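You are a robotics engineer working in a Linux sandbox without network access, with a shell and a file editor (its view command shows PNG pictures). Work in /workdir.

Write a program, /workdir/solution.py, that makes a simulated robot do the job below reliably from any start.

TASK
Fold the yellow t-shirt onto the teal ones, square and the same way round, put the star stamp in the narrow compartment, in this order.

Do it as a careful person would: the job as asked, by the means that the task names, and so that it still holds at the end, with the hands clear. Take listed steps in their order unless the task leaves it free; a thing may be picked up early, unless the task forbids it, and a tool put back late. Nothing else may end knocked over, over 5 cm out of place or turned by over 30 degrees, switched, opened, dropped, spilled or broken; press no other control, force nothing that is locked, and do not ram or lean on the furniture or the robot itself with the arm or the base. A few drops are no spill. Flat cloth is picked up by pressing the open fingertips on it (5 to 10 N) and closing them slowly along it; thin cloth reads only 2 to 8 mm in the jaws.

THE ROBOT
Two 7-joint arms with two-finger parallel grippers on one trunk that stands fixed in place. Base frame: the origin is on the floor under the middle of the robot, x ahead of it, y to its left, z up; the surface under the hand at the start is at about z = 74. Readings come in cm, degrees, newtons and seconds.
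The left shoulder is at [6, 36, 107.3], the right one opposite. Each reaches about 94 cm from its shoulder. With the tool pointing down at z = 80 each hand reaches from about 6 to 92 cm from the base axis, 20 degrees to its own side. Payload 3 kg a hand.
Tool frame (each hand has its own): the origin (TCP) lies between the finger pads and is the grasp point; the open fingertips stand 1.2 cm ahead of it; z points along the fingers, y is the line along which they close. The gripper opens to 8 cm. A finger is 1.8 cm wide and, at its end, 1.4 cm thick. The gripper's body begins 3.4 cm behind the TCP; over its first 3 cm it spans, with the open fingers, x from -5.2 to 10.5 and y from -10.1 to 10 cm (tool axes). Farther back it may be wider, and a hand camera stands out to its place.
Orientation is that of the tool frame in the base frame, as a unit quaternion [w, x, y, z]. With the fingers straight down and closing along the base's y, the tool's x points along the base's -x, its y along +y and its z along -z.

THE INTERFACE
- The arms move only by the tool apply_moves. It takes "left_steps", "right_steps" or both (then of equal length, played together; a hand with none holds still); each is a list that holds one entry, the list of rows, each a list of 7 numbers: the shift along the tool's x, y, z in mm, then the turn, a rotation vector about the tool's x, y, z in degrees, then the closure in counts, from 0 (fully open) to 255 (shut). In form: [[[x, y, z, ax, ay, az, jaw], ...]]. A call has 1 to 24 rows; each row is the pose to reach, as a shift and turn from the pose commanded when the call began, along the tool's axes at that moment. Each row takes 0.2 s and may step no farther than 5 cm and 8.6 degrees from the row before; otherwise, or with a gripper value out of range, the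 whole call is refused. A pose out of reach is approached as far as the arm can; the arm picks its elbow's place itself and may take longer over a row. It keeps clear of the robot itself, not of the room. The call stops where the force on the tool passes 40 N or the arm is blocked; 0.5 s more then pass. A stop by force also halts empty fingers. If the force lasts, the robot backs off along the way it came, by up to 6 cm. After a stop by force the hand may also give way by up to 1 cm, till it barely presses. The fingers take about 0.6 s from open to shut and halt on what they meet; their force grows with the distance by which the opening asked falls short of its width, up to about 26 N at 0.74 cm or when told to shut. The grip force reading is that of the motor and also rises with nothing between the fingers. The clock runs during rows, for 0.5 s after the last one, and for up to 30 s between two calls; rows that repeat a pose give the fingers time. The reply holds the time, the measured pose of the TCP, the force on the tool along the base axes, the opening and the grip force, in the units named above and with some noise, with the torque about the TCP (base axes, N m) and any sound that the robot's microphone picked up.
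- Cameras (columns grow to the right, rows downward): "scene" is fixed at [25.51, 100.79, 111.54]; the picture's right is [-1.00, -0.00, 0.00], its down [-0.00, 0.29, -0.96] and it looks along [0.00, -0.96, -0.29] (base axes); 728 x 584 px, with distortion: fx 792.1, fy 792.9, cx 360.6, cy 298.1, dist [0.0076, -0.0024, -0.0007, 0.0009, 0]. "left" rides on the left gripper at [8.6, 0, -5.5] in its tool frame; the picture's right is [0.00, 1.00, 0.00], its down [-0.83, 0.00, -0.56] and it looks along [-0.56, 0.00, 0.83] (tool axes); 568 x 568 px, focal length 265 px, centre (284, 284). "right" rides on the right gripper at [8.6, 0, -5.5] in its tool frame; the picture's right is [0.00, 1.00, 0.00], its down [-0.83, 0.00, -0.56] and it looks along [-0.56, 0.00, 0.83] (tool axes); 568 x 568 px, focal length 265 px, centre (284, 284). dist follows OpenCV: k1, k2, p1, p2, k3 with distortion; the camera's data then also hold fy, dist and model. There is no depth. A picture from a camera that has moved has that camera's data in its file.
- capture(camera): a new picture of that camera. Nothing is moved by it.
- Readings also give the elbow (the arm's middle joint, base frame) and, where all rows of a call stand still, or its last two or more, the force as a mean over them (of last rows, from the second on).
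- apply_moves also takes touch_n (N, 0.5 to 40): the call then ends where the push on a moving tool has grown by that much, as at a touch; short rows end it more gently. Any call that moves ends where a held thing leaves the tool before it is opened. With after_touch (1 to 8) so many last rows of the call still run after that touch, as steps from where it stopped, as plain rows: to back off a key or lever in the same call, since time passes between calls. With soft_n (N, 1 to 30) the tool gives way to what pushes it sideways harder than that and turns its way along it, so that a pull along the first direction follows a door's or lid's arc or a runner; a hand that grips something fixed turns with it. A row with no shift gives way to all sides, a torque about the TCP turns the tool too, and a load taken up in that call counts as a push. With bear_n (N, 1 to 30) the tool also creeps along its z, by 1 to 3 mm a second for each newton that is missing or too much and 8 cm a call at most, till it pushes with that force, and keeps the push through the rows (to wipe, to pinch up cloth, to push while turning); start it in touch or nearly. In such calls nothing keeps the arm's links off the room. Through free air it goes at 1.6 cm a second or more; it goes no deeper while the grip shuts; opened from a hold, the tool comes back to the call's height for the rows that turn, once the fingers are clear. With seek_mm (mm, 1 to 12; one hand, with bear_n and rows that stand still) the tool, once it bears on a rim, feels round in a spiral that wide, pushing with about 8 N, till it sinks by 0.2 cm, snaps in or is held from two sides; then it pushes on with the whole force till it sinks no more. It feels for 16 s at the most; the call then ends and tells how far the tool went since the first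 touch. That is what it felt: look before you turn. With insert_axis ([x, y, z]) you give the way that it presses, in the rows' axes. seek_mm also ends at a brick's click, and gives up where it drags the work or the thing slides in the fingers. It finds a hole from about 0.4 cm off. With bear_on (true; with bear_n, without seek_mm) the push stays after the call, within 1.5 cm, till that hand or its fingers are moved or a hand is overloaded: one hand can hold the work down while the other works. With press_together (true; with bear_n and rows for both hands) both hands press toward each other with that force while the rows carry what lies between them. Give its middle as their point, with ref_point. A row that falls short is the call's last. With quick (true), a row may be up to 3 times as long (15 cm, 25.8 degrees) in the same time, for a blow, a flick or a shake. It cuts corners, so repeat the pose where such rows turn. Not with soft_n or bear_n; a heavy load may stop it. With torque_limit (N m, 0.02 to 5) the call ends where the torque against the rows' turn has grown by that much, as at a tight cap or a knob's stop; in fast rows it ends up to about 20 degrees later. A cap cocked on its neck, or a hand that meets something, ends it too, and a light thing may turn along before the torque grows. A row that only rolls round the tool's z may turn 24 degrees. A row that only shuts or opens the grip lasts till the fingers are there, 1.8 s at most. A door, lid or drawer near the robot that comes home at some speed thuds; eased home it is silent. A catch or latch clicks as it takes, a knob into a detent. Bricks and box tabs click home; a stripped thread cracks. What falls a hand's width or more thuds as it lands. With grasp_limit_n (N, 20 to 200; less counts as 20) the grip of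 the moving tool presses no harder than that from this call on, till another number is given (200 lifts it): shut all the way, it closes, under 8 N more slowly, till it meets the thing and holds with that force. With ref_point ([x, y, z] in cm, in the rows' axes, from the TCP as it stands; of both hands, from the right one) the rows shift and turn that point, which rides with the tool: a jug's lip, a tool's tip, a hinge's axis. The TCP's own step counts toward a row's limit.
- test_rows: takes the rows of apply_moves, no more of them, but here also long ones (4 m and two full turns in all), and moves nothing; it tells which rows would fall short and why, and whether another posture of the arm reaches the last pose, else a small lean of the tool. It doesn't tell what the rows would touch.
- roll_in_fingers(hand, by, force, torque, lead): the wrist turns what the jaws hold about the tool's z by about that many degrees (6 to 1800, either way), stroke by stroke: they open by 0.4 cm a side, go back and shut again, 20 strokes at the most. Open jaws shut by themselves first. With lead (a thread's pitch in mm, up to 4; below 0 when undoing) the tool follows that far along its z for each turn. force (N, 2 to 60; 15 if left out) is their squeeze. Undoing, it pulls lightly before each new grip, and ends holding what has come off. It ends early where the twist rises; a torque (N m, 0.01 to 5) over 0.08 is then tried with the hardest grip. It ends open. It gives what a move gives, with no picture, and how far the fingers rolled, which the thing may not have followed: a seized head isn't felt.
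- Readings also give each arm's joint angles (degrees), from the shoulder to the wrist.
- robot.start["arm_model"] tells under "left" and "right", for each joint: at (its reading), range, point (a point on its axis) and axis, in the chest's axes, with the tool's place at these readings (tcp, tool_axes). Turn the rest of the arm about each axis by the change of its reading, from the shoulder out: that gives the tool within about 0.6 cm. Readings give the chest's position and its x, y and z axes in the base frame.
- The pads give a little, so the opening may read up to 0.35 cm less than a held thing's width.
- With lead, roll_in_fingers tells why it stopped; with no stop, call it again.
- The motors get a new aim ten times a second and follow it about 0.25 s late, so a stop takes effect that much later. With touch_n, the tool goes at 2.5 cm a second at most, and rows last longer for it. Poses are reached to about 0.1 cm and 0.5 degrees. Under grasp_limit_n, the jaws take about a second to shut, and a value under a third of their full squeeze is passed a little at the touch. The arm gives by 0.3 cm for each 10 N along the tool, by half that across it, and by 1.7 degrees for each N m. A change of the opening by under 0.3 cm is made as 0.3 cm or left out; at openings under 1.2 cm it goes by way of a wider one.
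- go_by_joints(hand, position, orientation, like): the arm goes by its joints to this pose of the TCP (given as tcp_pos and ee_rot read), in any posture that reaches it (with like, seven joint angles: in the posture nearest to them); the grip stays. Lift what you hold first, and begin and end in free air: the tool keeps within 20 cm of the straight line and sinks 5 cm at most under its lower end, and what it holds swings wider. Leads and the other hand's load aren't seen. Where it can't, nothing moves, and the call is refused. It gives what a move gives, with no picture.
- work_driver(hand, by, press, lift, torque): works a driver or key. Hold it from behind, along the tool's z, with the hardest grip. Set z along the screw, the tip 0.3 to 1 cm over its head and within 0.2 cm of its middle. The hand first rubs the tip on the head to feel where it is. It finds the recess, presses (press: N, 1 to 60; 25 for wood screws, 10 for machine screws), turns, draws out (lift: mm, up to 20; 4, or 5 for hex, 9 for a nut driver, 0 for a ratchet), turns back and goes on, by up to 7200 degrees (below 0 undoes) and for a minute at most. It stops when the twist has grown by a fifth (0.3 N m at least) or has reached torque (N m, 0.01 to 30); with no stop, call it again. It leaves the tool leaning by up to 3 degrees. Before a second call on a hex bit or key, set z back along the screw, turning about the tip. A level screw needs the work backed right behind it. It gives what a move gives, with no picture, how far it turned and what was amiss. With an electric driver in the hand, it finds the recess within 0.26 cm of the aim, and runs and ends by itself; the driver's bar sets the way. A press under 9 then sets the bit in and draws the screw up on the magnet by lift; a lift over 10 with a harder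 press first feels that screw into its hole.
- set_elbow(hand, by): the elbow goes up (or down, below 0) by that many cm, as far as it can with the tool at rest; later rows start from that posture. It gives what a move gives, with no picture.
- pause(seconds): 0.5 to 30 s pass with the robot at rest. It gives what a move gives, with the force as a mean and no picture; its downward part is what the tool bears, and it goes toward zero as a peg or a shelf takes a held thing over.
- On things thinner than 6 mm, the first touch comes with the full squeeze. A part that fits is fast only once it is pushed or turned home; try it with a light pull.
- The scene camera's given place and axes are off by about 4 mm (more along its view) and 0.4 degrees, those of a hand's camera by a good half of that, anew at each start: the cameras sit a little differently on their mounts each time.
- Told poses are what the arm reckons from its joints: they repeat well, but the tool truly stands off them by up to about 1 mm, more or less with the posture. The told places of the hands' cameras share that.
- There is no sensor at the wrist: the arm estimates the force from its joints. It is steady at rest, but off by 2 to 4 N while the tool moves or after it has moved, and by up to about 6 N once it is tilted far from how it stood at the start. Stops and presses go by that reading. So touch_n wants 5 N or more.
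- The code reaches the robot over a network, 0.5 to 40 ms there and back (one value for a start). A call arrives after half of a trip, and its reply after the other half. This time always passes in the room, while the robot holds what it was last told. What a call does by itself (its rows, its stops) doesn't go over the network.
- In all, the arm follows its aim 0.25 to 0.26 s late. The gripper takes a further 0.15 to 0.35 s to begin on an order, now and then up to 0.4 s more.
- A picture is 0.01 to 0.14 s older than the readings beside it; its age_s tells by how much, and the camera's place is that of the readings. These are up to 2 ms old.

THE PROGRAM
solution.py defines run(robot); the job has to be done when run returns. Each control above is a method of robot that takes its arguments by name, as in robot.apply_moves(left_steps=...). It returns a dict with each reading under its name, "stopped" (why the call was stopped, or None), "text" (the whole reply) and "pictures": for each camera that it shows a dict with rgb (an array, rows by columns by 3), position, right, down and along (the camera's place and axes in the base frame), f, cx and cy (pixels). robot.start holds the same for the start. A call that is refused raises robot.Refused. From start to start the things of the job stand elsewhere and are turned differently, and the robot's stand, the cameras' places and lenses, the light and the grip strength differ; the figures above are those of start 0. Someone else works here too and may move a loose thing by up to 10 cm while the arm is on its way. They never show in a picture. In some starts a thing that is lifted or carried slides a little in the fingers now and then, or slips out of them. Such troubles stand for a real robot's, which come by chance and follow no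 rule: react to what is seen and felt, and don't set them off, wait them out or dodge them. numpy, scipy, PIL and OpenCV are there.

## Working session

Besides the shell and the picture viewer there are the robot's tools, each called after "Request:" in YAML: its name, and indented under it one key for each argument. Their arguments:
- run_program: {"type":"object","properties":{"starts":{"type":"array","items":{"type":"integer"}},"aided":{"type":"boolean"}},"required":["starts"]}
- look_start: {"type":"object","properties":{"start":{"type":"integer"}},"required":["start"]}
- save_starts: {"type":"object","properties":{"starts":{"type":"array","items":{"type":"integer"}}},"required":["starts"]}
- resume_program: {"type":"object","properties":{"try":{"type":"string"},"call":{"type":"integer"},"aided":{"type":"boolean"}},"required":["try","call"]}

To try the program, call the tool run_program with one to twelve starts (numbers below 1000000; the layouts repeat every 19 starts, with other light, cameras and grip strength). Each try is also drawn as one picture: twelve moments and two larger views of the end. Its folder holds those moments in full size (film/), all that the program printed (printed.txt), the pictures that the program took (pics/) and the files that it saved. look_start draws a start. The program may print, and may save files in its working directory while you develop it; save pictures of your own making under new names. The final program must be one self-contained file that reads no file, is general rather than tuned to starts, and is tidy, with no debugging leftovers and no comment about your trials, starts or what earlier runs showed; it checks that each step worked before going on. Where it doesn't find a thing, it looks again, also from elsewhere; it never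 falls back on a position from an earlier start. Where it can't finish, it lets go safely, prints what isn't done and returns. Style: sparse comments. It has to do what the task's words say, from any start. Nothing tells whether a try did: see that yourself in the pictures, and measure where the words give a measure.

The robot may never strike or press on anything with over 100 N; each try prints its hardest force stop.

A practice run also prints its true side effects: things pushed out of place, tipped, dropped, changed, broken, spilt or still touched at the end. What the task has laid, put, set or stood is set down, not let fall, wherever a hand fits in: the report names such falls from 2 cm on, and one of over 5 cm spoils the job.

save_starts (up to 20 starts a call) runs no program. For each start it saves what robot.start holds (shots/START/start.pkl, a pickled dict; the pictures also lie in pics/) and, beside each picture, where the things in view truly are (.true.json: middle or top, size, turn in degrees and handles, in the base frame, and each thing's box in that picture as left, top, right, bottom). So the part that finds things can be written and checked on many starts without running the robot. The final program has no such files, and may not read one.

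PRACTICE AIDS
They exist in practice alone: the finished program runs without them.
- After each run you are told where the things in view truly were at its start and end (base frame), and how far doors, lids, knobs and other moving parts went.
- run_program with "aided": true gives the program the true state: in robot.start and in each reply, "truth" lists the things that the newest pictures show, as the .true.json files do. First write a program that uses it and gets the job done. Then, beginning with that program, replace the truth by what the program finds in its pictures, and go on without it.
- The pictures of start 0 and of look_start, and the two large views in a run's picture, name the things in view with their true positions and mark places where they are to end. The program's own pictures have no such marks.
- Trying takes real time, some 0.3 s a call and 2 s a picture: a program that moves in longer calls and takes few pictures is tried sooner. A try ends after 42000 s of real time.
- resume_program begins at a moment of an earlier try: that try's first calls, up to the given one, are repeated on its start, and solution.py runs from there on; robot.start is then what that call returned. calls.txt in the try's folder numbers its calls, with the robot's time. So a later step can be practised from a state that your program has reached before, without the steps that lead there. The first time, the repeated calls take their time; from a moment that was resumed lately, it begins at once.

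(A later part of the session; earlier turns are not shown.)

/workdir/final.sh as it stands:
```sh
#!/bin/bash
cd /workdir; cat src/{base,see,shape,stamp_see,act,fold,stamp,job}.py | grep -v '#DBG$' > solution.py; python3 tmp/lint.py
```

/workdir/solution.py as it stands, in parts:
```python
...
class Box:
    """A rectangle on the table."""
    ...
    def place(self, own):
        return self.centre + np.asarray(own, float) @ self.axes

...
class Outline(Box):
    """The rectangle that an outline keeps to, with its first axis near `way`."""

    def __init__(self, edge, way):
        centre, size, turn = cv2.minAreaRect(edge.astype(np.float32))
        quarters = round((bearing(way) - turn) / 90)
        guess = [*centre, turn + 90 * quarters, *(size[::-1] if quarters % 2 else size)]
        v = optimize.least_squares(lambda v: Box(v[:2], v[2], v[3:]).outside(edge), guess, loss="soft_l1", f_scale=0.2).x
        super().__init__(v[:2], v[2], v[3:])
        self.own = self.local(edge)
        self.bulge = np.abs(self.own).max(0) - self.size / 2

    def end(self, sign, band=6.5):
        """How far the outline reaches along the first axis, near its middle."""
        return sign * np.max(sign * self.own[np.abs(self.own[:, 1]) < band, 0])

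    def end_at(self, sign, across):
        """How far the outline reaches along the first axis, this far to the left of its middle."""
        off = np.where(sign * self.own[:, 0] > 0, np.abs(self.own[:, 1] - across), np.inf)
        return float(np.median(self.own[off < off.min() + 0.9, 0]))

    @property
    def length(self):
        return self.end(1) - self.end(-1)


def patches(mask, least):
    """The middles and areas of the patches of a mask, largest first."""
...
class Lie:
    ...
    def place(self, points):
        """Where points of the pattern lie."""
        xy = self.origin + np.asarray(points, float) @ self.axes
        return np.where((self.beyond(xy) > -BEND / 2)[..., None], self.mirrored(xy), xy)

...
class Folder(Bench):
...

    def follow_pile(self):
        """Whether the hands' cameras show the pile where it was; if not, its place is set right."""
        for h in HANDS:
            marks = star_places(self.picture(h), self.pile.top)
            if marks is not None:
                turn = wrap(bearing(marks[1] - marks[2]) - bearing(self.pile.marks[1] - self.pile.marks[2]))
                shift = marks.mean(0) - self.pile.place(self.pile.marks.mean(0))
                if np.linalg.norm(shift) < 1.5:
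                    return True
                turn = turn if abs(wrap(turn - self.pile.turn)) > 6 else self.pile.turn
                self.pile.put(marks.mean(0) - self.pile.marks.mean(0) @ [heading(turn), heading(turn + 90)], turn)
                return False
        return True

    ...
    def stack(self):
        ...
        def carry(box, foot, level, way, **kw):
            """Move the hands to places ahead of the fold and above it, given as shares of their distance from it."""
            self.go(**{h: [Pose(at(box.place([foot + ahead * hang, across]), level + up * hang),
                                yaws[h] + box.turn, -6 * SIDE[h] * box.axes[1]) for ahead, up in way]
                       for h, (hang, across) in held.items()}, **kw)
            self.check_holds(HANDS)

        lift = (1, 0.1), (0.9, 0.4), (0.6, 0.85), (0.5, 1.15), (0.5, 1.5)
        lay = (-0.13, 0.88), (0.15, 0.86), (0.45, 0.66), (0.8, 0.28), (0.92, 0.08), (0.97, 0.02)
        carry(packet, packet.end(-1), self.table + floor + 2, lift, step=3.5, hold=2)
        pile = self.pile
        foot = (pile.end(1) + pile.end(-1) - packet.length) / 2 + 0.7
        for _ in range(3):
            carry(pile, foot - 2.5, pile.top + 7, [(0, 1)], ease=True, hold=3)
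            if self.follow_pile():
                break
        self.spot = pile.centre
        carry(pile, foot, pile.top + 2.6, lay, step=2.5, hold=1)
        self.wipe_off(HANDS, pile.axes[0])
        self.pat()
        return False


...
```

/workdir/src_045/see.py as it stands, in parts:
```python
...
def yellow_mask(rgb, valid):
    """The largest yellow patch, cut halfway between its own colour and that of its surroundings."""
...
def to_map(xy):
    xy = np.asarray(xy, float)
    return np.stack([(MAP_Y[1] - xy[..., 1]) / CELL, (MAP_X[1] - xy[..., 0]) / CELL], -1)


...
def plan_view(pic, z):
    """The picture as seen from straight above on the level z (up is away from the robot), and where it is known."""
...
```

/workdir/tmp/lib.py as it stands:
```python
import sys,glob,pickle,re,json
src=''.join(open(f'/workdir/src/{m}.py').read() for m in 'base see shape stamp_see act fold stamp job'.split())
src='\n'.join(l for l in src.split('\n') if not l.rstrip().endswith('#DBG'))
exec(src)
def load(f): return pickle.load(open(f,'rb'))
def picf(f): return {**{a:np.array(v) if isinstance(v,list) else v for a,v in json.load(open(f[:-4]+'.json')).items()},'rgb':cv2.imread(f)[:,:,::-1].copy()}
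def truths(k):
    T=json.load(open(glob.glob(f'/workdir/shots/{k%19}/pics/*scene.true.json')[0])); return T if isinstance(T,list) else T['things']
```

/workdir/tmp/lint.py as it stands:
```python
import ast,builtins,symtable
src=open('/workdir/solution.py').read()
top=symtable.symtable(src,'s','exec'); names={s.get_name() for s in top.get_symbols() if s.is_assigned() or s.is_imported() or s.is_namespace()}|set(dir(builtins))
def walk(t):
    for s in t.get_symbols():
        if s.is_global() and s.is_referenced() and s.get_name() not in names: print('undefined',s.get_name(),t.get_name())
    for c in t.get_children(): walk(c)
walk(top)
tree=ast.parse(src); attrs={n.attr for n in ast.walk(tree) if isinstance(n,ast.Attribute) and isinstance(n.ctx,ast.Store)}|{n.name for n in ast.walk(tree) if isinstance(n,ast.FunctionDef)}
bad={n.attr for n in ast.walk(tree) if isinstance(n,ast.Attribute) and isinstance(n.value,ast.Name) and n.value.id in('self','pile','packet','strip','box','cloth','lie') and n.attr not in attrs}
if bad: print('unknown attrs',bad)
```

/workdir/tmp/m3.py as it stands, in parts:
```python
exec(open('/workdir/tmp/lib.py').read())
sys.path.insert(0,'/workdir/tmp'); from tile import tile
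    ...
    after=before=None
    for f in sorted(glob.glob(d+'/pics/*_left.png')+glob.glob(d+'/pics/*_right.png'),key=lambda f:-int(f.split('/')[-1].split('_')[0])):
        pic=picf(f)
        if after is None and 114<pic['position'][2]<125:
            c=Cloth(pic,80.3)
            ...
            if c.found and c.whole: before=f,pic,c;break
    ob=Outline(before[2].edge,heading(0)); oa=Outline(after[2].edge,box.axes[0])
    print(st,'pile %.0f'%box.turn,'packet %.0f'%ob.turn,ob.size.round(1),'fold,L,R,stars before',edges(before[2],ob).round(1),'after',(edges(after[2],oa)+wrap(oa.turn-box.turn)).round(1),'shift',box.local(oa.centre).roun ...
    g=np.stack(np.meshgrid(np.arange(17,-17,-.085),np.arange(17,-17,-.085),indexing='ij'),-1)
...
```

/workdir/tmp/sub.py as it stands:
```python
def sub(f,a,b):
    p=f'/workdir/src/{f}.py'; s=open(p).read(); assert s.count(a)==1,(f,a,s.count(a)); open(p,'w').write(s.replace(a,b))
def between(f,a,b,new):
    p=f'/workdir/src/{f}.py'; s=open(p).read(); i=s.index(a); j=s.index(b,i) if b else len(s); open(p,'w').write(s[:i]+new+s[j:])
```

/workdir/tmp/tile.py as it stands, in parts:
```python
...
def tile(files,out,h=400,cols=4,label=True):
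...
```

View /workdir/tmp/t.png

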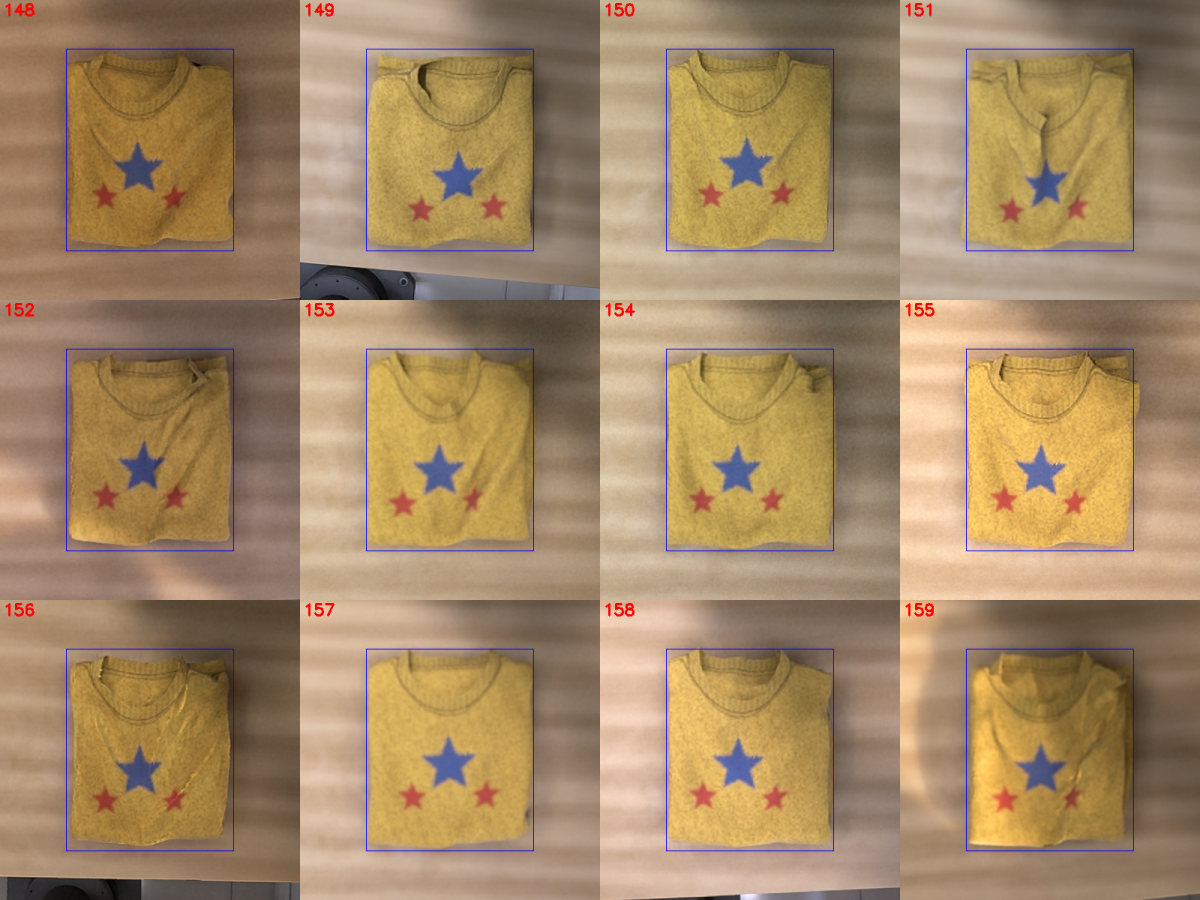

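```bash
cd /workdir && sed -i 's/    ob=Outline(before\[2\]/    if not (after and before): continue\n    ob=Outline(before[2]/' tmp/m3.py && sed -i "s/'ends',\[round.*/'slant %.1f'%math.degrees((ob.end_at(-1,-6)-ob.end_at(-1,6))\/12), 'TURN %.1f'%wrap(oa.turn-box.turn))/" tmp/m3.py && python3 tmp/m3.py 040 045 | sed 's/fold,L,R,stars //'; python3 tmp/m2.py 040 | cut -c1-200
```

```text
131 pile 11 packet -3 [20.4 17.7] before [ 1.5  1.9 -3.4 -0.4] after [2.2 5.  4.5 1.8] shift [-1.1 -0.1] slant -0.6 TURN 3.7
132 pile -3 packet -9 [20.6 17.5] before [ 7.1 -0.9 -1.   3.8] after [ 5.5 -0.1  1.2  3.6] shift [ 0.1 -0.2] slant 5.1 TURN 1.4
133 pile 0 packet -7 [20.4 18.5] before [ 2.6  0.5  2.1 -1.1] after [ 0.6 -0.3  4.9  0.7] shift [-0.6  0.3] slant 0.6 TURN 0.7
134 pile -15 packet 1 [20.1 18.6] before [1.3 0.5 1.8 1.4] after [ 2.7 -0.   6.7  4.3] shift [-0.5 -0.3] slant -0.3 TURN 1.7
135 pile -19 packet 2 [20.4 17.9] before [ 1.7  2.4 -2.2  1.6] after [3.8 1.3 3.9 3.6] shift [-0.3  0.1] slant -0.2 TURN 2.9
136 pile 0 packet 0 [20.6 18.2] before [ 1.9  1.8 -1.4  0.5] after [-0.7  0.3  1.2 -0.4] shift [-0.8  0.1] slant 0.6 TURN 0.5
137 pile 18 packet 2 [20.8 18.4] before [ 3.8  0.4 -0.8  0.5] after [3.3 2.5 4.2 2.9] shift [ 0.4 -0.2] slant 1.6 TURN 2.7
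138 pile 19 packet 2 [20.8 18.7] before [ 2.5  1.6 -3.6 -0.3] after [-0.6 -0.5 -1.2 -0.5] shift [ 0.8 -0.2] slant 0.2 TURN -0.4
140 pile -1 packet -0 [20.8 17.8] before [ 2.5  1.2 -2.5  2.3] after [5.4 4.9 3.3 6.5] shift [ 0.4 -0.6] slant 1.4 TURN 4.5
141 pile -7 packet 2 [20.3 17.9] before [ 1.4 -0.8 -2.3 -3.2] after [ 2.3 -0.5  3.9 -2.4] shift [-0.3 -0.1] slant -0.7 TURN 1.7
142 pile -4 packet -1 [20.2 17.8] before [ 3.1  1.2 -2.6  3. ] after [8.  4.3 5.7 8.8] shift [-0.3 -0.4] slant 1.6 TURN 6.0
148 pile 14 packet -5 [20.4 18.5] before [ 3.2 -0.2 -1.4 -1.3] after [3.2 2.2 5.7 2.1] shift [-1.  -0.7] slant 1.0 TURN 2.7
149 pile 7 packet 5 [20.8 18.4] before [ 2.9 -1.3 -1.   2.4] after [5.5 0.7 3.8 6.4] shift [0.7 0.2] slant 0.9 TURN 4.1
150 pile 11 packet -1 [20.7 17.7] before [ 5.1  0.9 -2.3  1.1] after [5.  4.7 3.2 4.7] shift [-0.5 -0.2] slant 2.6 TURN 4.1
151 pile -3 packet 3 [20.8 18.7] before [ 4.7 -1.7 -1.4  1.7] after [ 3.5 -0.5  5.8  2. ] shift [0.5 0. ] slant 2.1 TURN 2.6
152 pile 0 packet -3 [20.3 17.7] before [ 2.6 -1.3 -0.8 -0.6] after [2.4 0.8 4.2 0.6] shift [ 0.2 -0.6] slant 1.3 TURN 2.0
153 pile -15 packet -2 [20.7 18.6] before [ 4.4  1.  -2.3  4.3] after [8.8 6.9 7.3 9. ] shift [ 0.2 -0.4] slant 2.6 TURN 8.1
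154 pile -19 packet -2 [21.  18.7] before [ 2.4  0.1 -0.6  0.1] after [2.3 0.2 3.6 3.1] shift [-0.3 -0. ] slant 0.7 TURN 1.7
155 pile 0 packet -1 [20.8 18.5] before [ 1.1  1.4 -4.4 -2.4] after [3.4 3.6 0.9 0.4] shift [-1.  -0.1] slant -0.8 TURN 3.0
156 pile 18 packet 1 [20.1 17.3] before [ 2.4  0.6 -1.4  0.6] after [4.7 4.5 4.1 4.8] shift [ 0.3 -0.9] slant 0.9 TURN 4.2
157 pile 19 packet -1 [20.9 18.1] before [ 3.8  1.  -1.8  1.5] after [-0.8 -0.5  0.6  0.5] shift [ 0.6 -0.3] slant 2.7 TURN -0.3
158 pile 4 packet -3 [20.9 18.2] before [ 1.4  0.2  2.1 -1.9] after [ 1.4 -0.7  3.7  0.2] shift [-0.5 -0.2] slant 0.2 TURN 0.9
159 pile -1 packet -6 [20.9 17.9] before [ 4.8  0.1 -1.7  1.9] after [3.6 0.4 4.2 2.3] shift [-0.1  0.2] slant 3.3 TURN 1.8
131 214_left.png beyond teal edges (fold,collar,right,left) [ 0.3 -1.   0.2  0.1] size [20.8 18. ] turn 4 bulge [0.9 0.3] star [-2.8 -0.3]
132 624_left.png beyond teal edges (fold,collar,right,left) [-0.6  0.2  0.1 -0.6] size [20.8 18. ] turn 1 bulge [1.  0.4] star [-1.4  0.5]
133 219_left.png beyond teal edges (fold,collar,right,left) [-0.4 -0.8  0.1  0.1] size [20.4 18.4] turn 1 bulge [1.1 0.6] star [-2.5  0.4]
134 237_left.png beyond teal edges (fold,collar,right,left) [-0.4 -0.8  0.9 -0.3] size [20.5 18.8] turn 2 bulge [1.1 0.5] star [-2.   0.1]
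135 229_left.png beyond teal edges (fold,collar,right,left) [-0.5 -0.2  0.  -0. ] size [20.6 18.3] turn 3 bulge [1.  0.3] star [-1.8  0.6]
136 185_left.png beyond teal edges (fold,collar,right,left) [-0.1 -1.   0.4  0.4] size [20.7 19.3] turn 0 bulge [1.  0.2] star [-2.4 -0.1]
137 213_left.png beyond teal edges (fold,collar,right,left) [-1.2  0.1  0.5 -0.1] size [20.7 18.5] turn 3 bulge [0.8 0.2] star [-1.2 -0.1]
138 198_left.png beyond teal edges (fold,collar,right,left) [-1.8  0.5  0.3 -0.1] size [20.6 18.6] turn -0 bulge [0.9 0.2] star [-0.6  0.6]
139 none
140 212_left.png beyond teal edges (fold,collar,right,left) [-1.2  0.6  0.4 -0.8] size [20.3 17.6] turn 4 bulge [1.2 0.4] star [-1.3 -0.3]
141 197_left.png beyond teal edges (fold,collar,right,left) [-0.7 -0.4  0.  -0.1] size [20.4 18. ] turn 2 bulge [1.  0.2] star [-2.  -0.1]
142 408_left.png beyond teal edges (fold,collar,right,left) [ 0.1 -0.2  0.6 -0.3] size [21.  18.1] turn 6 bulge [0.8 0.3] star [-1.8 -0.8]
[22.9 18.9]
```

```bash
cd /workdir && cat > tmp/v2.py <<'E'
exec(open('/workdir/tmp/lib.py').read())
sys.path.insert(0,'/workdir/tmp'); from tile import tile
d=sys.argv[1]; ims=[]
for f in sorted(glob.glob(d+'/pics/*_left.png')+glob.glob(d+'/pics/*_right.png'),key=lambda f:int(f.split('/')[-1].split('_')[0])):
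    pic=picf(f)
    if pic['position'][2]>110 and pic['along'][2]<-0.75:
        rgb,known=plan_view(pic,74.4)
        (c0,r0),(c1,r1)=to_map([[100,25],[22,-65]]).astype(int)
        m=yellow_mask(rgb,known)
        if m.sum()<1500: continue
        im=rgb[r0:r1,c0:c1,::-1].copy(); cv2.putText(im,f.split('/')[-1][:-4],(4,26),0,0.9,(0,0,255),2); ims.append(im)
tile(ims,sys.argv[2],200,7)
E
python3 tmp/v2.py runs/045_start156 tmp/a.png; python3 tmp/v2.py runs/045_start157 tmp/b.png
```

```text
(no output)
```

View /workdir/tmp/a.png

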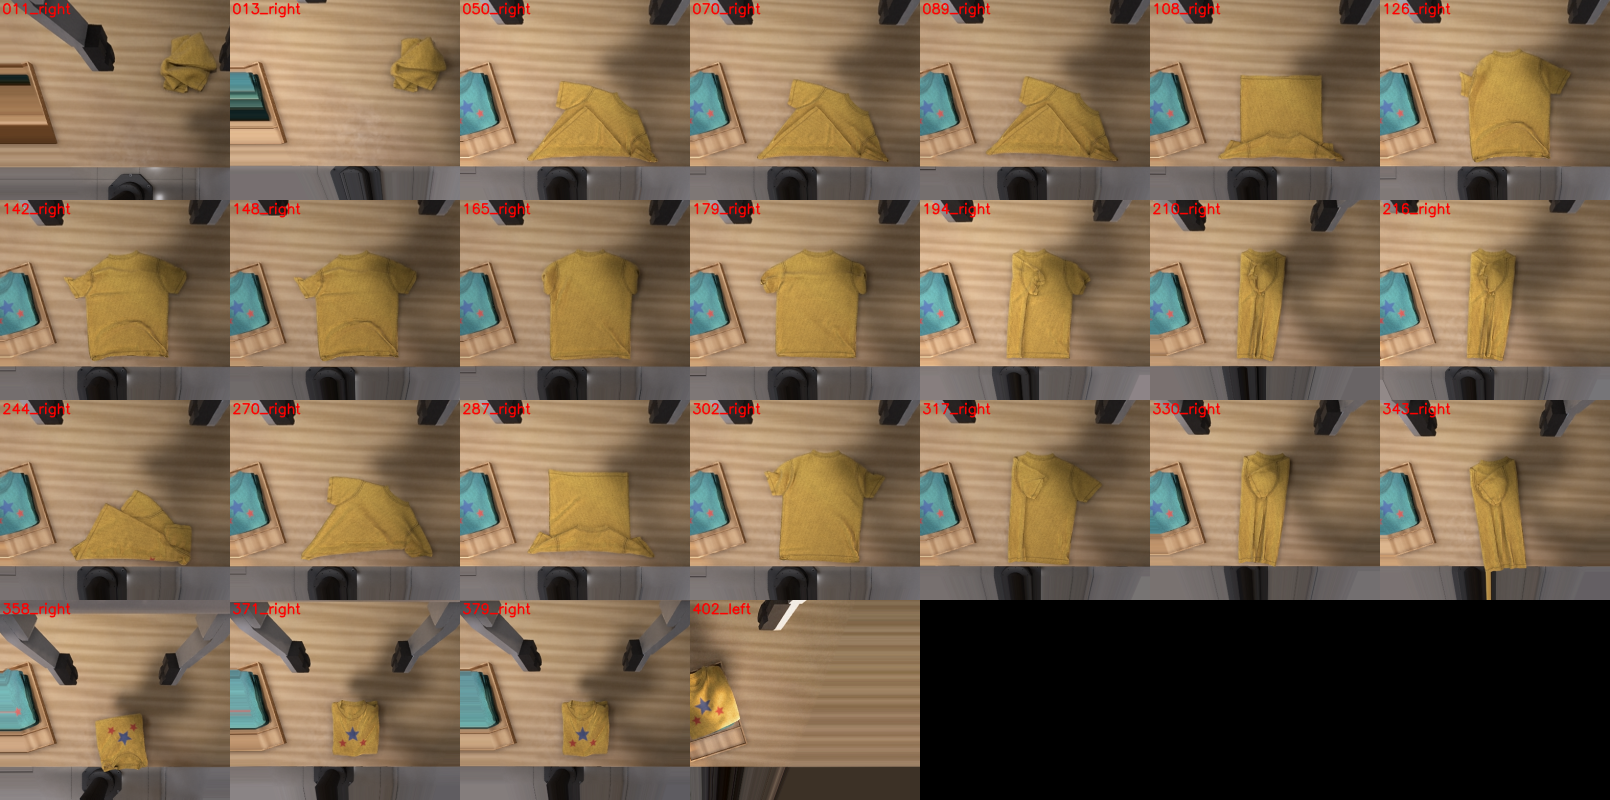

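View /workdir/tmp/b.png

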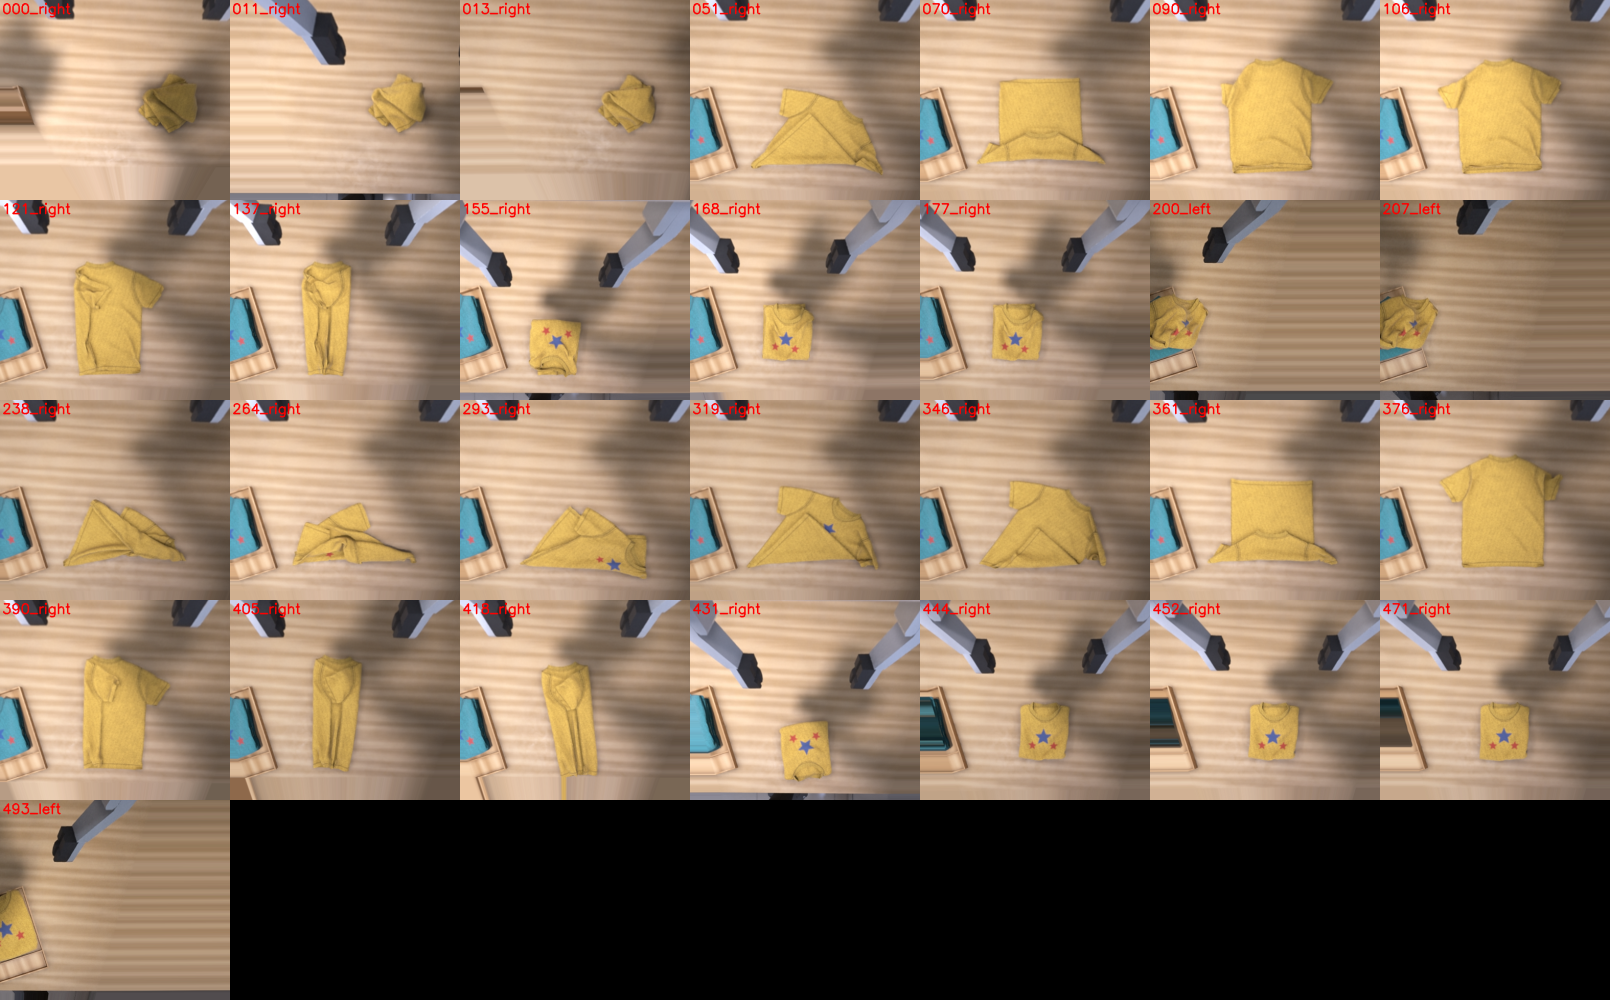

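```bash
cd /workdir && cp solution.py solution_045.py && python3 - <<'E'
exec(open('/workdir/tmp/sub.py').read())
sub('fold','''            carry(pile, foot - 2.5, pile.top + 7,''','''            carry(self.bed, foot - 2.5, pile.top + 7,''')
sub('fold','''        carry(pile, foot, pile.top + 2.6, lay,''','''        carry(self.bed, foot, pile.top + 2.6, lay,''')
sub('fold','''    def follow_pile(self):''','''    @property
    def bed(self):
        """Where the packet is aimed: the pile, less the little way that it swings as it is laid."""
        return Box(self.pile.place([0, 0.2]), self.pile.turn - 2.6, self.pile.size)

    def follow_pile(self):''')
E
./final.sh; diff solution_045.py solution.py; cp -r src src_046
```

```text
1342a1343,1347
>     @property
>     def bed(self):
>         """Where the packet is aimed: the pile, less the little way that it swings as it is laid."""
>         return Box(self.pile.place([0, 0.2]), self.pile.turn - 2.6, self.pile.size)
> 
1408c1413
<             carry(pile, foot - 2.5, pile.top + 7, [(0, 1)], ease=True, hold=3)
---
>             carry(self.bed, foot - 2.5, pile.top + 7, [(0, 1)], ease=True, hold=3)
1412c1417
<         carry(pile, foot, pile.top + 2.6, lay, step=2.5, hold=1)
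---
>         carry(self.bed, foot, pile.top + 2.6, lay, step=2.5, hold=1)
```

Request:
run_program:
  starts: [160,161,162,163,164,165,166,167,168,169,170,171]
  aided: false

```text
start 160: the program ran to its end; ended at 417 s after 184 calls; force stops 0; side effects: none; picture: runs/046_start160/film.png
truly, at the start (base frame, cm): yellow t-shirt middle [73.7, -53.7, 76.2], its own corners (two of the hem, then the upper outer ends) [[68.2, -54.4, 74.3], [74.2, -53.3, 74.2], [74.9, -60.6, 74.1], [73.0, -41.4, 74.2]], the middle of its top edge [79.1, -51.7, 74.2], 22% lying open; star stamp middle [37.1, 40.2, 77.1], turned -66.0 degrees; narrow compartment top [39.1, 17.7, 74.5], turned -97.0 degrees; folded teal t-shirt middle [54.9, 15.6, 77.6], turned -97.0 degrees; folded teal t-shirt middle [55.6, 15.1, 75.5], turned -98.0 degrees; shirt tray middle [51.9, 16.1, 74.8], turned -97.0 degrees
truly, at the end (base frame, cm): yellow t-shirt middle [53.8, 15.7, 79.8], its own corners (two of the hem, then the upper outer ends) [[62.6, 16.0, 79.5], [62.8, 12.3, 80.1], [56.4, 19.7, 80.0], [55.5, 18.3, 79.5]], the middle of its top edge [65.1, 14.9, 78.8], 28% lying open; star stamp middle [38.9, 17.8, 77.6], turned -91.0 degrees; narrow compartment top [39.1, 17.7, 74.5], turned -97.0 degrees; towel middle [63.4, 64.0, 76.4], its own corners [[58.9, 76.5, 74.1], [68.9, 65.8, 74.1], [51.9, 55.8, 74.5], [66.0, 75.0, 76.7]], 16% lying open; folded teal t-shirt middle [54.9, 15.6, 77.6], turned -96.0 degrees; folded teal t-shirt middle [55.6, 15.1, 75.5], turned -98.0 degrees; shirt tray middle [51.9, 16.1, 74.8], turned -97.0 degrees

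start 161: the program ran to its end; ended at 433 s after 192 calls; force stops 0; side effects: none; picture: runs/046_start161/film.png
truly, at the start (base frame, cm): yellow t-shirt middle [70.1, -44.8, 76.2], its own corners (two of the hem, then the upper outer ends) [[64.7, -46.2, 74.3], [70.6, -44.3, 74.2], [72.2, -51.5, 74.1], [67.9, -32.7, 74.2]], the middle of its top edge [75.2, -42.2, 74.2], 22% lying open; star stamp middle [49.4, 49.5, 77.1], turned -113.0 degrees; narrow compartment top [46.4, 31.1, 74.5], turned -95.0 degrees; folded teal t-shirt middle [62.3, 29.6, 77.6], turned -94.0 degrees; shirt tray middle [59.3, 30.1, 74.8], turned -95.0 degrees; folded teal t-shirt middle [63.0, 29.3, 75.5], turned -95.0 degrees
truly, at the end (base frame, cm): yellow t-shirt middle [62.1, 30.6, 79.8], its own corners (two of the hem, then the upper outer ends) [[72.2, 31.7, 79.5], [71.8, 29.8, 80.3], [62.7, 33.5, 80.8], [64.2, 26.2, 79.5]], the middle of its top edge [73.2, 29.5, 80.3], 27% lying open; star stamp middle [46.2, 31.2, 77.6], turned -96.0 degrees; narrow compartment top [46.5, 31.1, 74.5], turned -95.0 degrees; folded teal t-shirt middle [62.3, 29.6, 77.6], turned -94.0 degrees; folded teal t-shirt middle [63.0, 29.3, 75.5], turned -95.0 degrees; shirt tray middle [59.3, 30.1, 74.8], turned -95.0 degrees
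Trying again: the shirt has been moved

start 162: the program ran to its end; ended at 465 s after 214 calls; force stops 0; side effects: none; picture: runs/046_start162/film.png
truly, at the start (base frame, cm): yellow t-shirt middle [71.7, -38.8, 76.2], its own corners (two of the hem, then the upper outer ends) [[66.8, -41.3, 74.3], [72.1, -38.2, 74.2], [75.2, -44.9, 74.1], [66.9, -27.5, 74.2]], the middle of its top edge [76.2, -35.1, 74.2], 22% lying open; star stamp middle [46.4, 48.9, 77.1], turned -97.0 degrees; narrow compartment top [47.3, 30.1, 74.5], turned -94.0 degrees; folded teal t-shirt middle [63.2, 28.7, 77.6], turned -94.0 degrees; folded teal t-shirt middle [63.9, 28.4, 75.5], turned -95.0 degrees; shirt tray middle [60.2, 29.1, 74.8], turned -94.0 degrees
truly, at the end (base frame, cm): yellow t-shirt middle [62.1, 28.9, 79.9], its own corners (two of the hem, then the upper outer ends) [[70.9, 29.4, 80.1], [70.7, 25.8, 80.0], [65.7, 30.7, 80.1], [62.4, 25.6, 79.5]], the middle of its top edge [72.9, 29.8, 79.1], 28% lying open; star stamp middle [47.4, 30.1, 77.6], turned -94.0 degrees; narrow compartment top [47.3, 30.1, 74.5], turned -94.0 degrees; folded teal t-shirt middle [63.2, 28.7, 77.6], turned -94.0 degrees; folded teal t-shirt middle [63.9, 28.4, 75.5], turned -95.0 degrees; shirt tray middle [60.2, 29.1, 74.8], turned -94.0 degrees; towel middle [73.3, 74.0, 76.4], its own corners [[68.9, 86.5, 74.1], [78.9, 75.8, 74.1], [61.9, 65.8, 74.5], [76.0, 85.0, 76.7]], 16% lying open

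start 163: the program ran to its end; ended at 455 s after 197 calls; force stops 0; side effects: none; picture: runs/046_start163/film.png
truly, at the start (base frame, cm): yellow t-shirt middle [61.3, -60.6, 76.2], its own corners (two of the hem, then the upper outer ends) [[55.7, -61.2, 74.3], [61.8, -60.2, 74.2], [62.4, -67.5, 74.1], [60.7, -48.3, 74.2]], the middle of its top edge [66.7, -58.7, 74.2], 22% lying open; star stamp middle [36.2, 35.3, 77.1], turned -61.0 degrees; narrow compartment top [32.9, 16.9, 74.5], turned -98.0 degrees; folded teal t-shirt middle [48.6, 14.5, 77.6], turned -97.0 degrees; folded teal t-shirt middle [49.3, 13.9, 75.5], turned -99.0 degrees; shirt tray middle [45.6, 15.1, 74.8], turned -98.0 degrees
truly, at the end (base frame, cm): yellow t-shirt middle [47.6, 15.1, 79.9], its own corners (two of the hem, then the upper outer ends) [[57.7, 15.5, 79.8], [56.3, 11.9, 80.1], [49.9, 18.4, 81.2], [48.8, 18.6, 79.5]], the middle of its top edge [58.4, 13.0, 79.5], 26% lying open; star stamp middle [32.7, 16.7, 77.6], turned -97.0 degrees; narrow compartment top [32.9, 16.9, 74.5], turned -98.0 degrees; towel middle [58.4, 59.0, 76.4], its own corners [[53.9, 71.5, 74.1], [63.9, 60.8, 74.1], [46.9, 50.8, 74.5], [61.0, 70.0, 76.7]], 16% lying open; folded teal t-shirt middle [48.7, 14.5, 77.6], turned -97.0 degrees; folded teal t-shirt middle [49.3, 13.9, 75.5], turned -99.0 degrees; shirt tray middle [45.6, 15.1, 74.8], turned -98.0 degrees

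start 164: the program ran to its end; ended at 447 s after 201 calls; force stops 0; side effects: none; picture: runs/046_start164/film.png
truly, at the start (base frame, cm): yellow t-shirt middle [65.5, -46.6, 76.2], its own corners (two of the hem, then the upper outer ends) [[61.0, -49.9, 74.3], [65.8, -45.9, 74.2], [70.0, -51.9, 74.1], [58.8, -36.2, 74.2]], the middle of its top edge [69.2, -42.2, 74.2], 22% lying open; star stamp middle [42.0, 47.0, 77.1], turned -90.0 degrees; narrow compartment top [44.4, 27.6, 74.5], turned -95.0 degrees; folded teal t-shirt middle [60.2, 26.1, 77.6], turned -94.0 degrees; folded teal t-shirt middle [60.9, 25.8, 75.5], turned -95.0 degrees; shirt tray middle [57.2, 26.6, 74.8], turned -95.0 degrees
truly, at the end (base frame, cm): yellow t-shirt middle [58.7, 26.5, 79.7], its own corners (two of the hem, then the upper outer ends) [[68.2, 28.5, 79.3], [68.6, 23.5, 79.7], [58.7, 29.8, 80.0], [62.6, 28.1, 79.1]], the middle of its top edge [69.8, 25.0, 79.3], 28% lying open; star stamp middle [44.3, 27.2, 77.6], turned -98.0 degrees; narrow compartment top [44.4, 27.6, 74.5], turned -95.0 degrees; folded teal t-shirt middle [60.3, 26.1, 77.6], turned -94.0 degrees; folded teal t-shirt middle [60.9, 25.8, 75.5], turned -95.0 degrees; shirt tray middle [57.2, 26.6, 74.8], turned -95.0 degrees

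start 165: the program ran to its end; ended at 488 s after 231 calls; force stops 1, the hardest at 59 N; side effects: none; picture: runs/046_start165/film.png
truly, at the start (base frame, cm): yellow t-shirt middle [72.5, -49.8, 76.2], its own corners (two of the hem, then the upper outer ends) [[67.3, -52.0, 74.3], [72.9, -49.2, 74.2], [75.5, -56.1, 74.1], [68.4, -38.2, 74.2]], the middle of its top edge [77.2, -46.4, 74.2], 22% lying open; star stamp middle [43.5, 47.0, 77.1], turned -113.0 degrees; narrow compartment top [41.7, 21.8, 74.5], turned -94.0 degrees; folded teal t-shirt middle [57.5, 20.4, 77.6], turned -94.0 degrees; folded teal t-shirt middle [58.2, 20.1, 75.5], turned -95.0 degrees; shirt tray middle [54.5, 20.8, 74.8], turned -94.0 degrees
truly, at the end (base frame, cm): yellow t-shirt middle [56.3, 20.9, 79.8], its own corners (two of the hem, then the upper outer ends) [[65.3, 21.1, 79.2], [65.6, 17.8, 80.0], [57.0, 23.5, 80.4], [61.4, 20.1, 79.9]], the middle of its top edge [67.5, 18.9, 78.9], 27% lying open; star stamp middle [41.5, 21.8, 77.6], turned -96.0 degrees; narrow compartment top [41.7, 21.8, 74.5], turned -94.0 degrees; folded teal t-shirt middle [57.5, 20.4, 77.6], turned -94.0 degrees; folded teal t-shirt middle [58.2, 20.1, 75.5], turned -95.0 degrees; shirt tray middle [54.5, 20.8, 74.8], turned -94.0 degrees
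Trying again: the pinch caught no cloth
Trying again: the shirt has been moved
Trying again: the stamp has been moved

start 166: the program ran to its end; ended at 418 s after 188 calls; force stops 0; side effects: none; picture: runs/046_start166/film.png
truly, at the start (base frame, cm): yellow t-shirt middle [66.4, -48.1, 76.2], its own corners (two of the hem, then the upper outer ends) [[61.5, -50.8, 74.3], [66.7, -47.5, 74.2], [70.1, -54.0, 74.1], [61.2, -36.9, 74.2]], the middle of its top edge [70.7, -44.3, 74.2], 22% lying open; star stamp middle [44.0, 51.3, 77.1], turned -98.0 degrees; narrow compartment top [42.3, 30.7, 74.5], turned -99.0 degrees; folded teal t-shirt middle [58.0, 28.1, 77.6], turned -98.0 degrees; folded teal t-shirt middle [58.6, 27.4, 75.5], turned -99.0 degrees; shirt tray middle [55.0, 28.7, 74.8], turned -99.0 degrees
truly, at the end (base frame, cm): yellow t-shirt middle [56.1, 28.2, 79.8], its own corners (two of the hem, then the upper outer ends) [[67.6, 29.3, 80.7], [66.3, 25.2, 79.9], [59.4, 31.8, 80.3], [57.2, 22.5, 79.5]], the middle of its top edge [66.5, 27.6, 80.9], 26% lying open; star stamp middle [42.2, 30.7, 77.6], turned -106.0 degrees; narrow compartment top [42.3, 30.7, 74.5], turned -99.0 degrees; folded teal t-shirt middle [58.0, 28.1, 77.6], turned -98.0 degrees; folded teal t-shirt middle [58.6, 27.4, 75.5], turned -99.0 degrees; shirt tray middle [55.0, 28.7, 74.8], turned -99.0 degrees

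start 167: the program ran to its end; ended at 416 s after 182 calls; force stops 0; side effects: none; picture: runs/046_start167/film.png
truly, at the start (base frame, cm): yellow t-shirt middle [72.7, -46.4, 76.2], its own corners (two of the hem, then the upper outer ends) [[67.1, -46.6, 74.3], [73.3, -46.0, 74.2], [73.4, -53.4, 74.1], [73.0, -34.1, 74.2]], the middle of its top edge [78.3, -44.9, 74.2], 22% lying open; star stamp middle [36.8, 44.3, 77.1], turned -115.0 degrees; narrow compartment top [38.8, 18.8, 74.5], turned -76.0 degrees; folded teal t-shirt middle [54.3, 22.3, 77.6], turned -76.0 degrees; folded teal t-shirt middle [55.0, 23.1, 75.5], turned -77.0 degrees; shirt tray middle [51.2, 21.8, 74.8], turned -76.0 degrees
truly, at the end (base frame, cm): yellow t-shirt middle [54.2, 22.3, 79.7], its own corners (two of the hem, then the upper outer ends) [[64.0, 27.8, 80.4], [64.8, 23.7, 80.3], [55.2, 27.8, 80.0], [55.8, 17.4, 79.5]], the middle of its top edge [64.3, 26.0, 80.1], 26% lying open; star stamp middle [39.1, 18.9, 77.6], turned -75.0 degrees; narrow compartment top [38.8, 18.8, 74.5], turned -76.0 degrees; folded teal t-shirt middle [54.3, 22.4, 77.6], turned -76.0 degrees; folded teal t-shirt middle [55.1, 23.1, 75.5], turned -77.0 degrees; shirt tray middle [51.3, 21.8, 74.8], turned -76.0 degrees

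start 168: the program ran to its end; ended at 464 s after 200 calls; force stops 0; side effects: none; picture: runs/046_start168/film.png
truly, at the start (base frame, cm): yellow t-shirt middle [80.6, -44.7, 76.2], its own corners (two of the hem, then the upper outer ends) [[76.0, -47.7, 74.3], [81.0, -44.0, 74.2], [84.8, -50.3, 74.1], [74.5, -34.0, 74.2]], the middle of its top edge [84.6, -40.5, 74.2], 22% lying open; star stamp middle [47.4, 41.6, 77.1], turned -106.0 degrees; narrow compartment top [47.4, 17.1, 74.5], turned -84.0 degrees; folded teal t-shirt middle [63.2, 18.7, 77.6], turned -83.0 degrees; folded teal t-shirt middle [64.1, 19.4, 75.5], turned -84.0 degrees; shirt tray middle [60.1, 18.6, 74.8], turned -84.0 degrees
truly, at the end (base frame, cm): yellow t-shirt middle [61.8, 18.7, 79.7], its own corners (two of the hem, then the upper outer ends) [[71.7, 21.7, 79.6], [70.5, 19.4, 79.4], [63.3, 23.0, 79.9], [65.2, 14.2, 79.7]], the middle of its top edge [72.3, 20.7, 79.1], 27% lying open; star stamp middle [47.1, 17.0, 77.6], turned -85.0 degrees; narrow compartment top [47.4, 17.1, 74.5], turned -84.0 degrees; folded teal t-shirt middle [63.2, 18.7, 77.6], turned -83.0 degrees; folded teal t-shirt middle [64.1, 19.4, 75.5], turned -84.0 degrees; shirt tray middle [60.1, 18.6, 74.8], turned -84.0 degrees
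Trying again: the pinch caught no cloth

start 169: the program ran to its end; ended at 428 s after 189 calls; force stops 0; side effects: none; picture: runs/046_start169/film.png
truly, at the start (base frame, cm): yellow t-shirt middle [63.6, -55.7, 76.2], its own corners (two of the hem, then the upper outer ends) [[58.2, -57.1, 74.3], [64.1, -55.2, 74.2], [65.6, -62.4, 74.1], [61.4, -43.6, 74.2]], the middle of its top edge [68.7, -53.2, 74.2], 22% lying open; star stamp middle [35.8, 41.0, 77.1], turned -108.0 degrees; narrow compartment top [32.6, 18.4, 74.5], turned -79.0 degrees; folded teal t-shirt middle [48.3, 21.2, 77.6], turned -79.0 degrees; folded teal t-shirt middle [49.0, 22.0, 75.5], turned -80.0 degrees; shirt tray middle [45.2, 20.8, 74.8], turned -79.0 degrees
truly, at the end (base frame, cm): yellow t-shirt middle [46.6, 21.2, 79.7], its own corners (two of the hem, then the upper outer ends) [[56.3, 24.3, 79.8], [58.7, 19.7, 79.8], [44.7, 24.1, 80.1], [48.8, 17.4, 79.5]], the middle of its top edge [57.3, 22.8, 80.1], 27% lying open; star stamp middle [32.3, 18.3, 77.6], turned -81.0 degrees; narrow compartment top [32.6, 18.4, 74.5], turned -79.0 degrees; towel middle [58.4, 64.0, 76.4], its own corners [[53.9, 76.5, 74.1], [64.0, 65.8, 74.1], [46.9, 55.8, 74.5], [61.0, 74.9, 76.7]], 16% lying open; folded teal t-shirt middle [48.3, 21.2, 77.6], turned -79.0 degrees; folded teal t-shirt middle [49.1, 22.0, 75.5], turned -80.0 degrees; shirt tray middle [45.2, 20.8, 74.8], turned -79.0 degrees

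start 170: the program ran to its end; ended at 384 s after 172 calls; force stops 0; side effects: none; picture: runs/046_start170/film.png
truly, at the start (base frame, cm): yellow t-shirt middle [65.0, -44.1, 76.2], its own corners (two of the hem, then the upper outer ends) [[59.5, -44.4, 74.3], [65.6, -43.7, 74.2], [65.8, -51.1, 74.1], [65.1, -31.8, 74.2]], the middle of its top edge [70.6, -42.5, 74.2], 22% lying open; star stamp middle [31.0, 47.5, 77.1], turned -102.0 degrees; narrow compartment top [33.2, 31.9, 74.5], turned -94.0 degrees; folded teal t-shirt middle [49.1, 30.6, 77.6], turned -93.0 degrees; folded teal t-shirt middle [49.7, 30.4, 75.5], turned -94.0 degrees; shirt tray middle [46.0, 31.0, 74.8], turned -94.0 degrees
truly, at the end (base frame, cm): yellow t-shirt middle [48.0, 30.5, 79.8], its own corners (two of the hem, then the upper outer ends) [[57.6, 31.4, 80.1], [57.8, 27.8, 79.7], [50.6, 34.7, 79.9], [49.6, 24.6, 79.6]], the middle of its top edge [59.5, 30.1, 79.7], 26% lying open; star stamp middle [33.2, 31.9, 77.6], turned -94.0 degrees; narrow compartment top [33.2, 31.9, 74.5], turned -94.0 degrees; folded teal t-shirt middle [49.1, 30.6, 77.6], turned -93.0 degrees; folded teal t-shirt middle [49.8, 30.4, 75.5], turned -94.0 degrees; shirt tray middle [46.0, 31.0, 74.8], turned -94.0 degrees

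start 171: the program ran to its end; ended at 386 s after 174 calls; force stops 0; side effects: none; picture: runs/046_start171/film.png
truly, at the start (base frame, cm): yellow t-shirt middle [67.3, -50.1, 76.2], its own corners (two of the hem, then the upper outer ends) [[62.6, -53.1, 74.3], [67.6, -49.5, 74.2], [71.4, -55.8, 74.1], [61.4, -39.3, 74.2]], the middle of its top edge [71.4, -46.0, 74.2], 22% lying open; star stamp middle [35.5, 46.5, 77.1], turned -88.0 degrees; narrow compartment top [37.0, 21.1, 74.5], turned -90.0 degrees; folded teal t-shirt middle [53.0, 20.9, 77.6], turned -90.0 degrees; folded teal t-shirt middle [53.6, 21.0, 75.5], turned -91.0 degrees; shirt tray middle [49.9, 21.1, 74.8], turned -90.0 degrees
truly, at the end (base frame, cm): yellow t-shirt middle [51.6, 21.2, 79.8], its own corners (two of the hem, then the upper outer ends) [[61.2, 22.2, 79.2], [61.8, 18.3, 79.2], [53.1, 24.8, 80.0], [52.5, 18.3, 79.5]], the middle of its top edge [62.2, 21.4, 79.3], 27% lying open; star stamp middle [36.9, 20.7, 77.6], turned -91.0 degrees; narrow compartment top [37.0, 21.1, 74.5], turned -90.0 degrees; towel middle [63.4, 69.0, 76.4], its own corners [[58.9, 81.5, 74.1], [69.0, 70.8, 74.1], [51.9, 60.8, 74.5], [66.0, 79.9, 76.7]], 16% lying open; folded teal t-shirt middle [53.0, 20.9, 77.6], turned -90.0 degrees; folded teal t-shirt middle [53.6, 21.0, 75.5], turned -91.0 degrees; shirt tray middle [49.9, 21.1, 74.8], turned -90.0 degrees
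```

```bash
cd /workdir; python3 tmp/m2.py 046; cat runs/046_start165/printed.txt; grep -v "apply_moves$\|capture$" runs/046_start165/calls.txt | cut -c1-250
```

```text
160 198_left.png beyond teal edges (fold,collar,right,left) [-0.  -0.7  0.  -0. ] size [21.1 18. ] turn 2 bulge [1.1 0.2] star [-1.6  0.3]
161 206_left.png beyond teal edges (fold,collar,right,left) [-0.9 -0.2 -1.3  0.7] size [20.5 17.7] turn 3 bulge [0.7 0.4] star [-1.2  1.3]
162 230_left.png beyond teal edges (fold,collar,right,left) [-0.1 -1.1 -0.   0.2] size [20.5 18.5] turn 2 bulge [0.6 0.4] star [-1.4  1.7]
163 211_left.png beyond teal edges (fold,collar,right,left) [ 0.4 -0.9 -0.5 -0. ] size [21.3 17.6] turn -2 bulge [0.8 0.4] star [-2.6  0.8]
164 217_left.png beyond teal edges (fold,collar,right,left) [ 0.3 -0.8  0.4  0.1] size [20.8 18.7] turn 2 bulge [1.2 0.4] star [-2.3 -0.5]
165 225_left.png beyond teal edges (fold,collar,right,left) [ 0.2 -1.  -0.1  0.7] size [20.9 18.2] turn -3 bulge [1.2 0.5] star [-2.2 -0.4]
166 202_left.png beyond teal edges (fold,collar,right,left) [ 0.2 -1.7  0.1 -0.8] size [20.4 17.1] turn -1 bulge [0.8 0.8] star [-3.6  0.6]
167 198_left.png beyond teal edges (fold,collar,right,left) [-2.   0.3 -0.6 -0.4] size [20.2 17.4] turn 2 bulge [0.7 0.2] star [-1.   0.5]
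168 217_left.png beyond teal edges (fold,collar,right,left) [ 0.2 -1.3 -0.2 -0. ] size [20.4 18.1] turn 2 bulge [1.2 0.3] star [-2.4  0. ]
169 200_left.png beyond teal edges (fold,collar,right,left) [ 0.3 -1.3 -0.5  0.7] size [20.7 18.4] turn -1 bulge [0.8 0.3] star [-3.2  1. ]
170 184_left.png beyond teal edges (fold,collar,right,left) [-0.3 -0.5 -0.1 -0.3] size [21.2 17.6] turn -2 bulge [0.9 0.3] star [-1.8  0.6]
171 185_left.png beyond teal edges (fold,collar,right,left) [ 0.2 -1.2 -0.2  0.1] size [20.3 18.2] turn -3 bulge [1.  0.3] star [-2.6  1.3]
[22.9 18.9]
Trying again: the pinch caught no cloth
Trying again: the shirt has been moved
Trying again: the stamp has been moved
52 119.7 s go_by_joints
80 186.2 s go_by_joints
94 215.9 s go_by_joints
137 304.4 s go_by_joints
145 319.2 s go_by_joints
157 353.5 s go_by_joints
```

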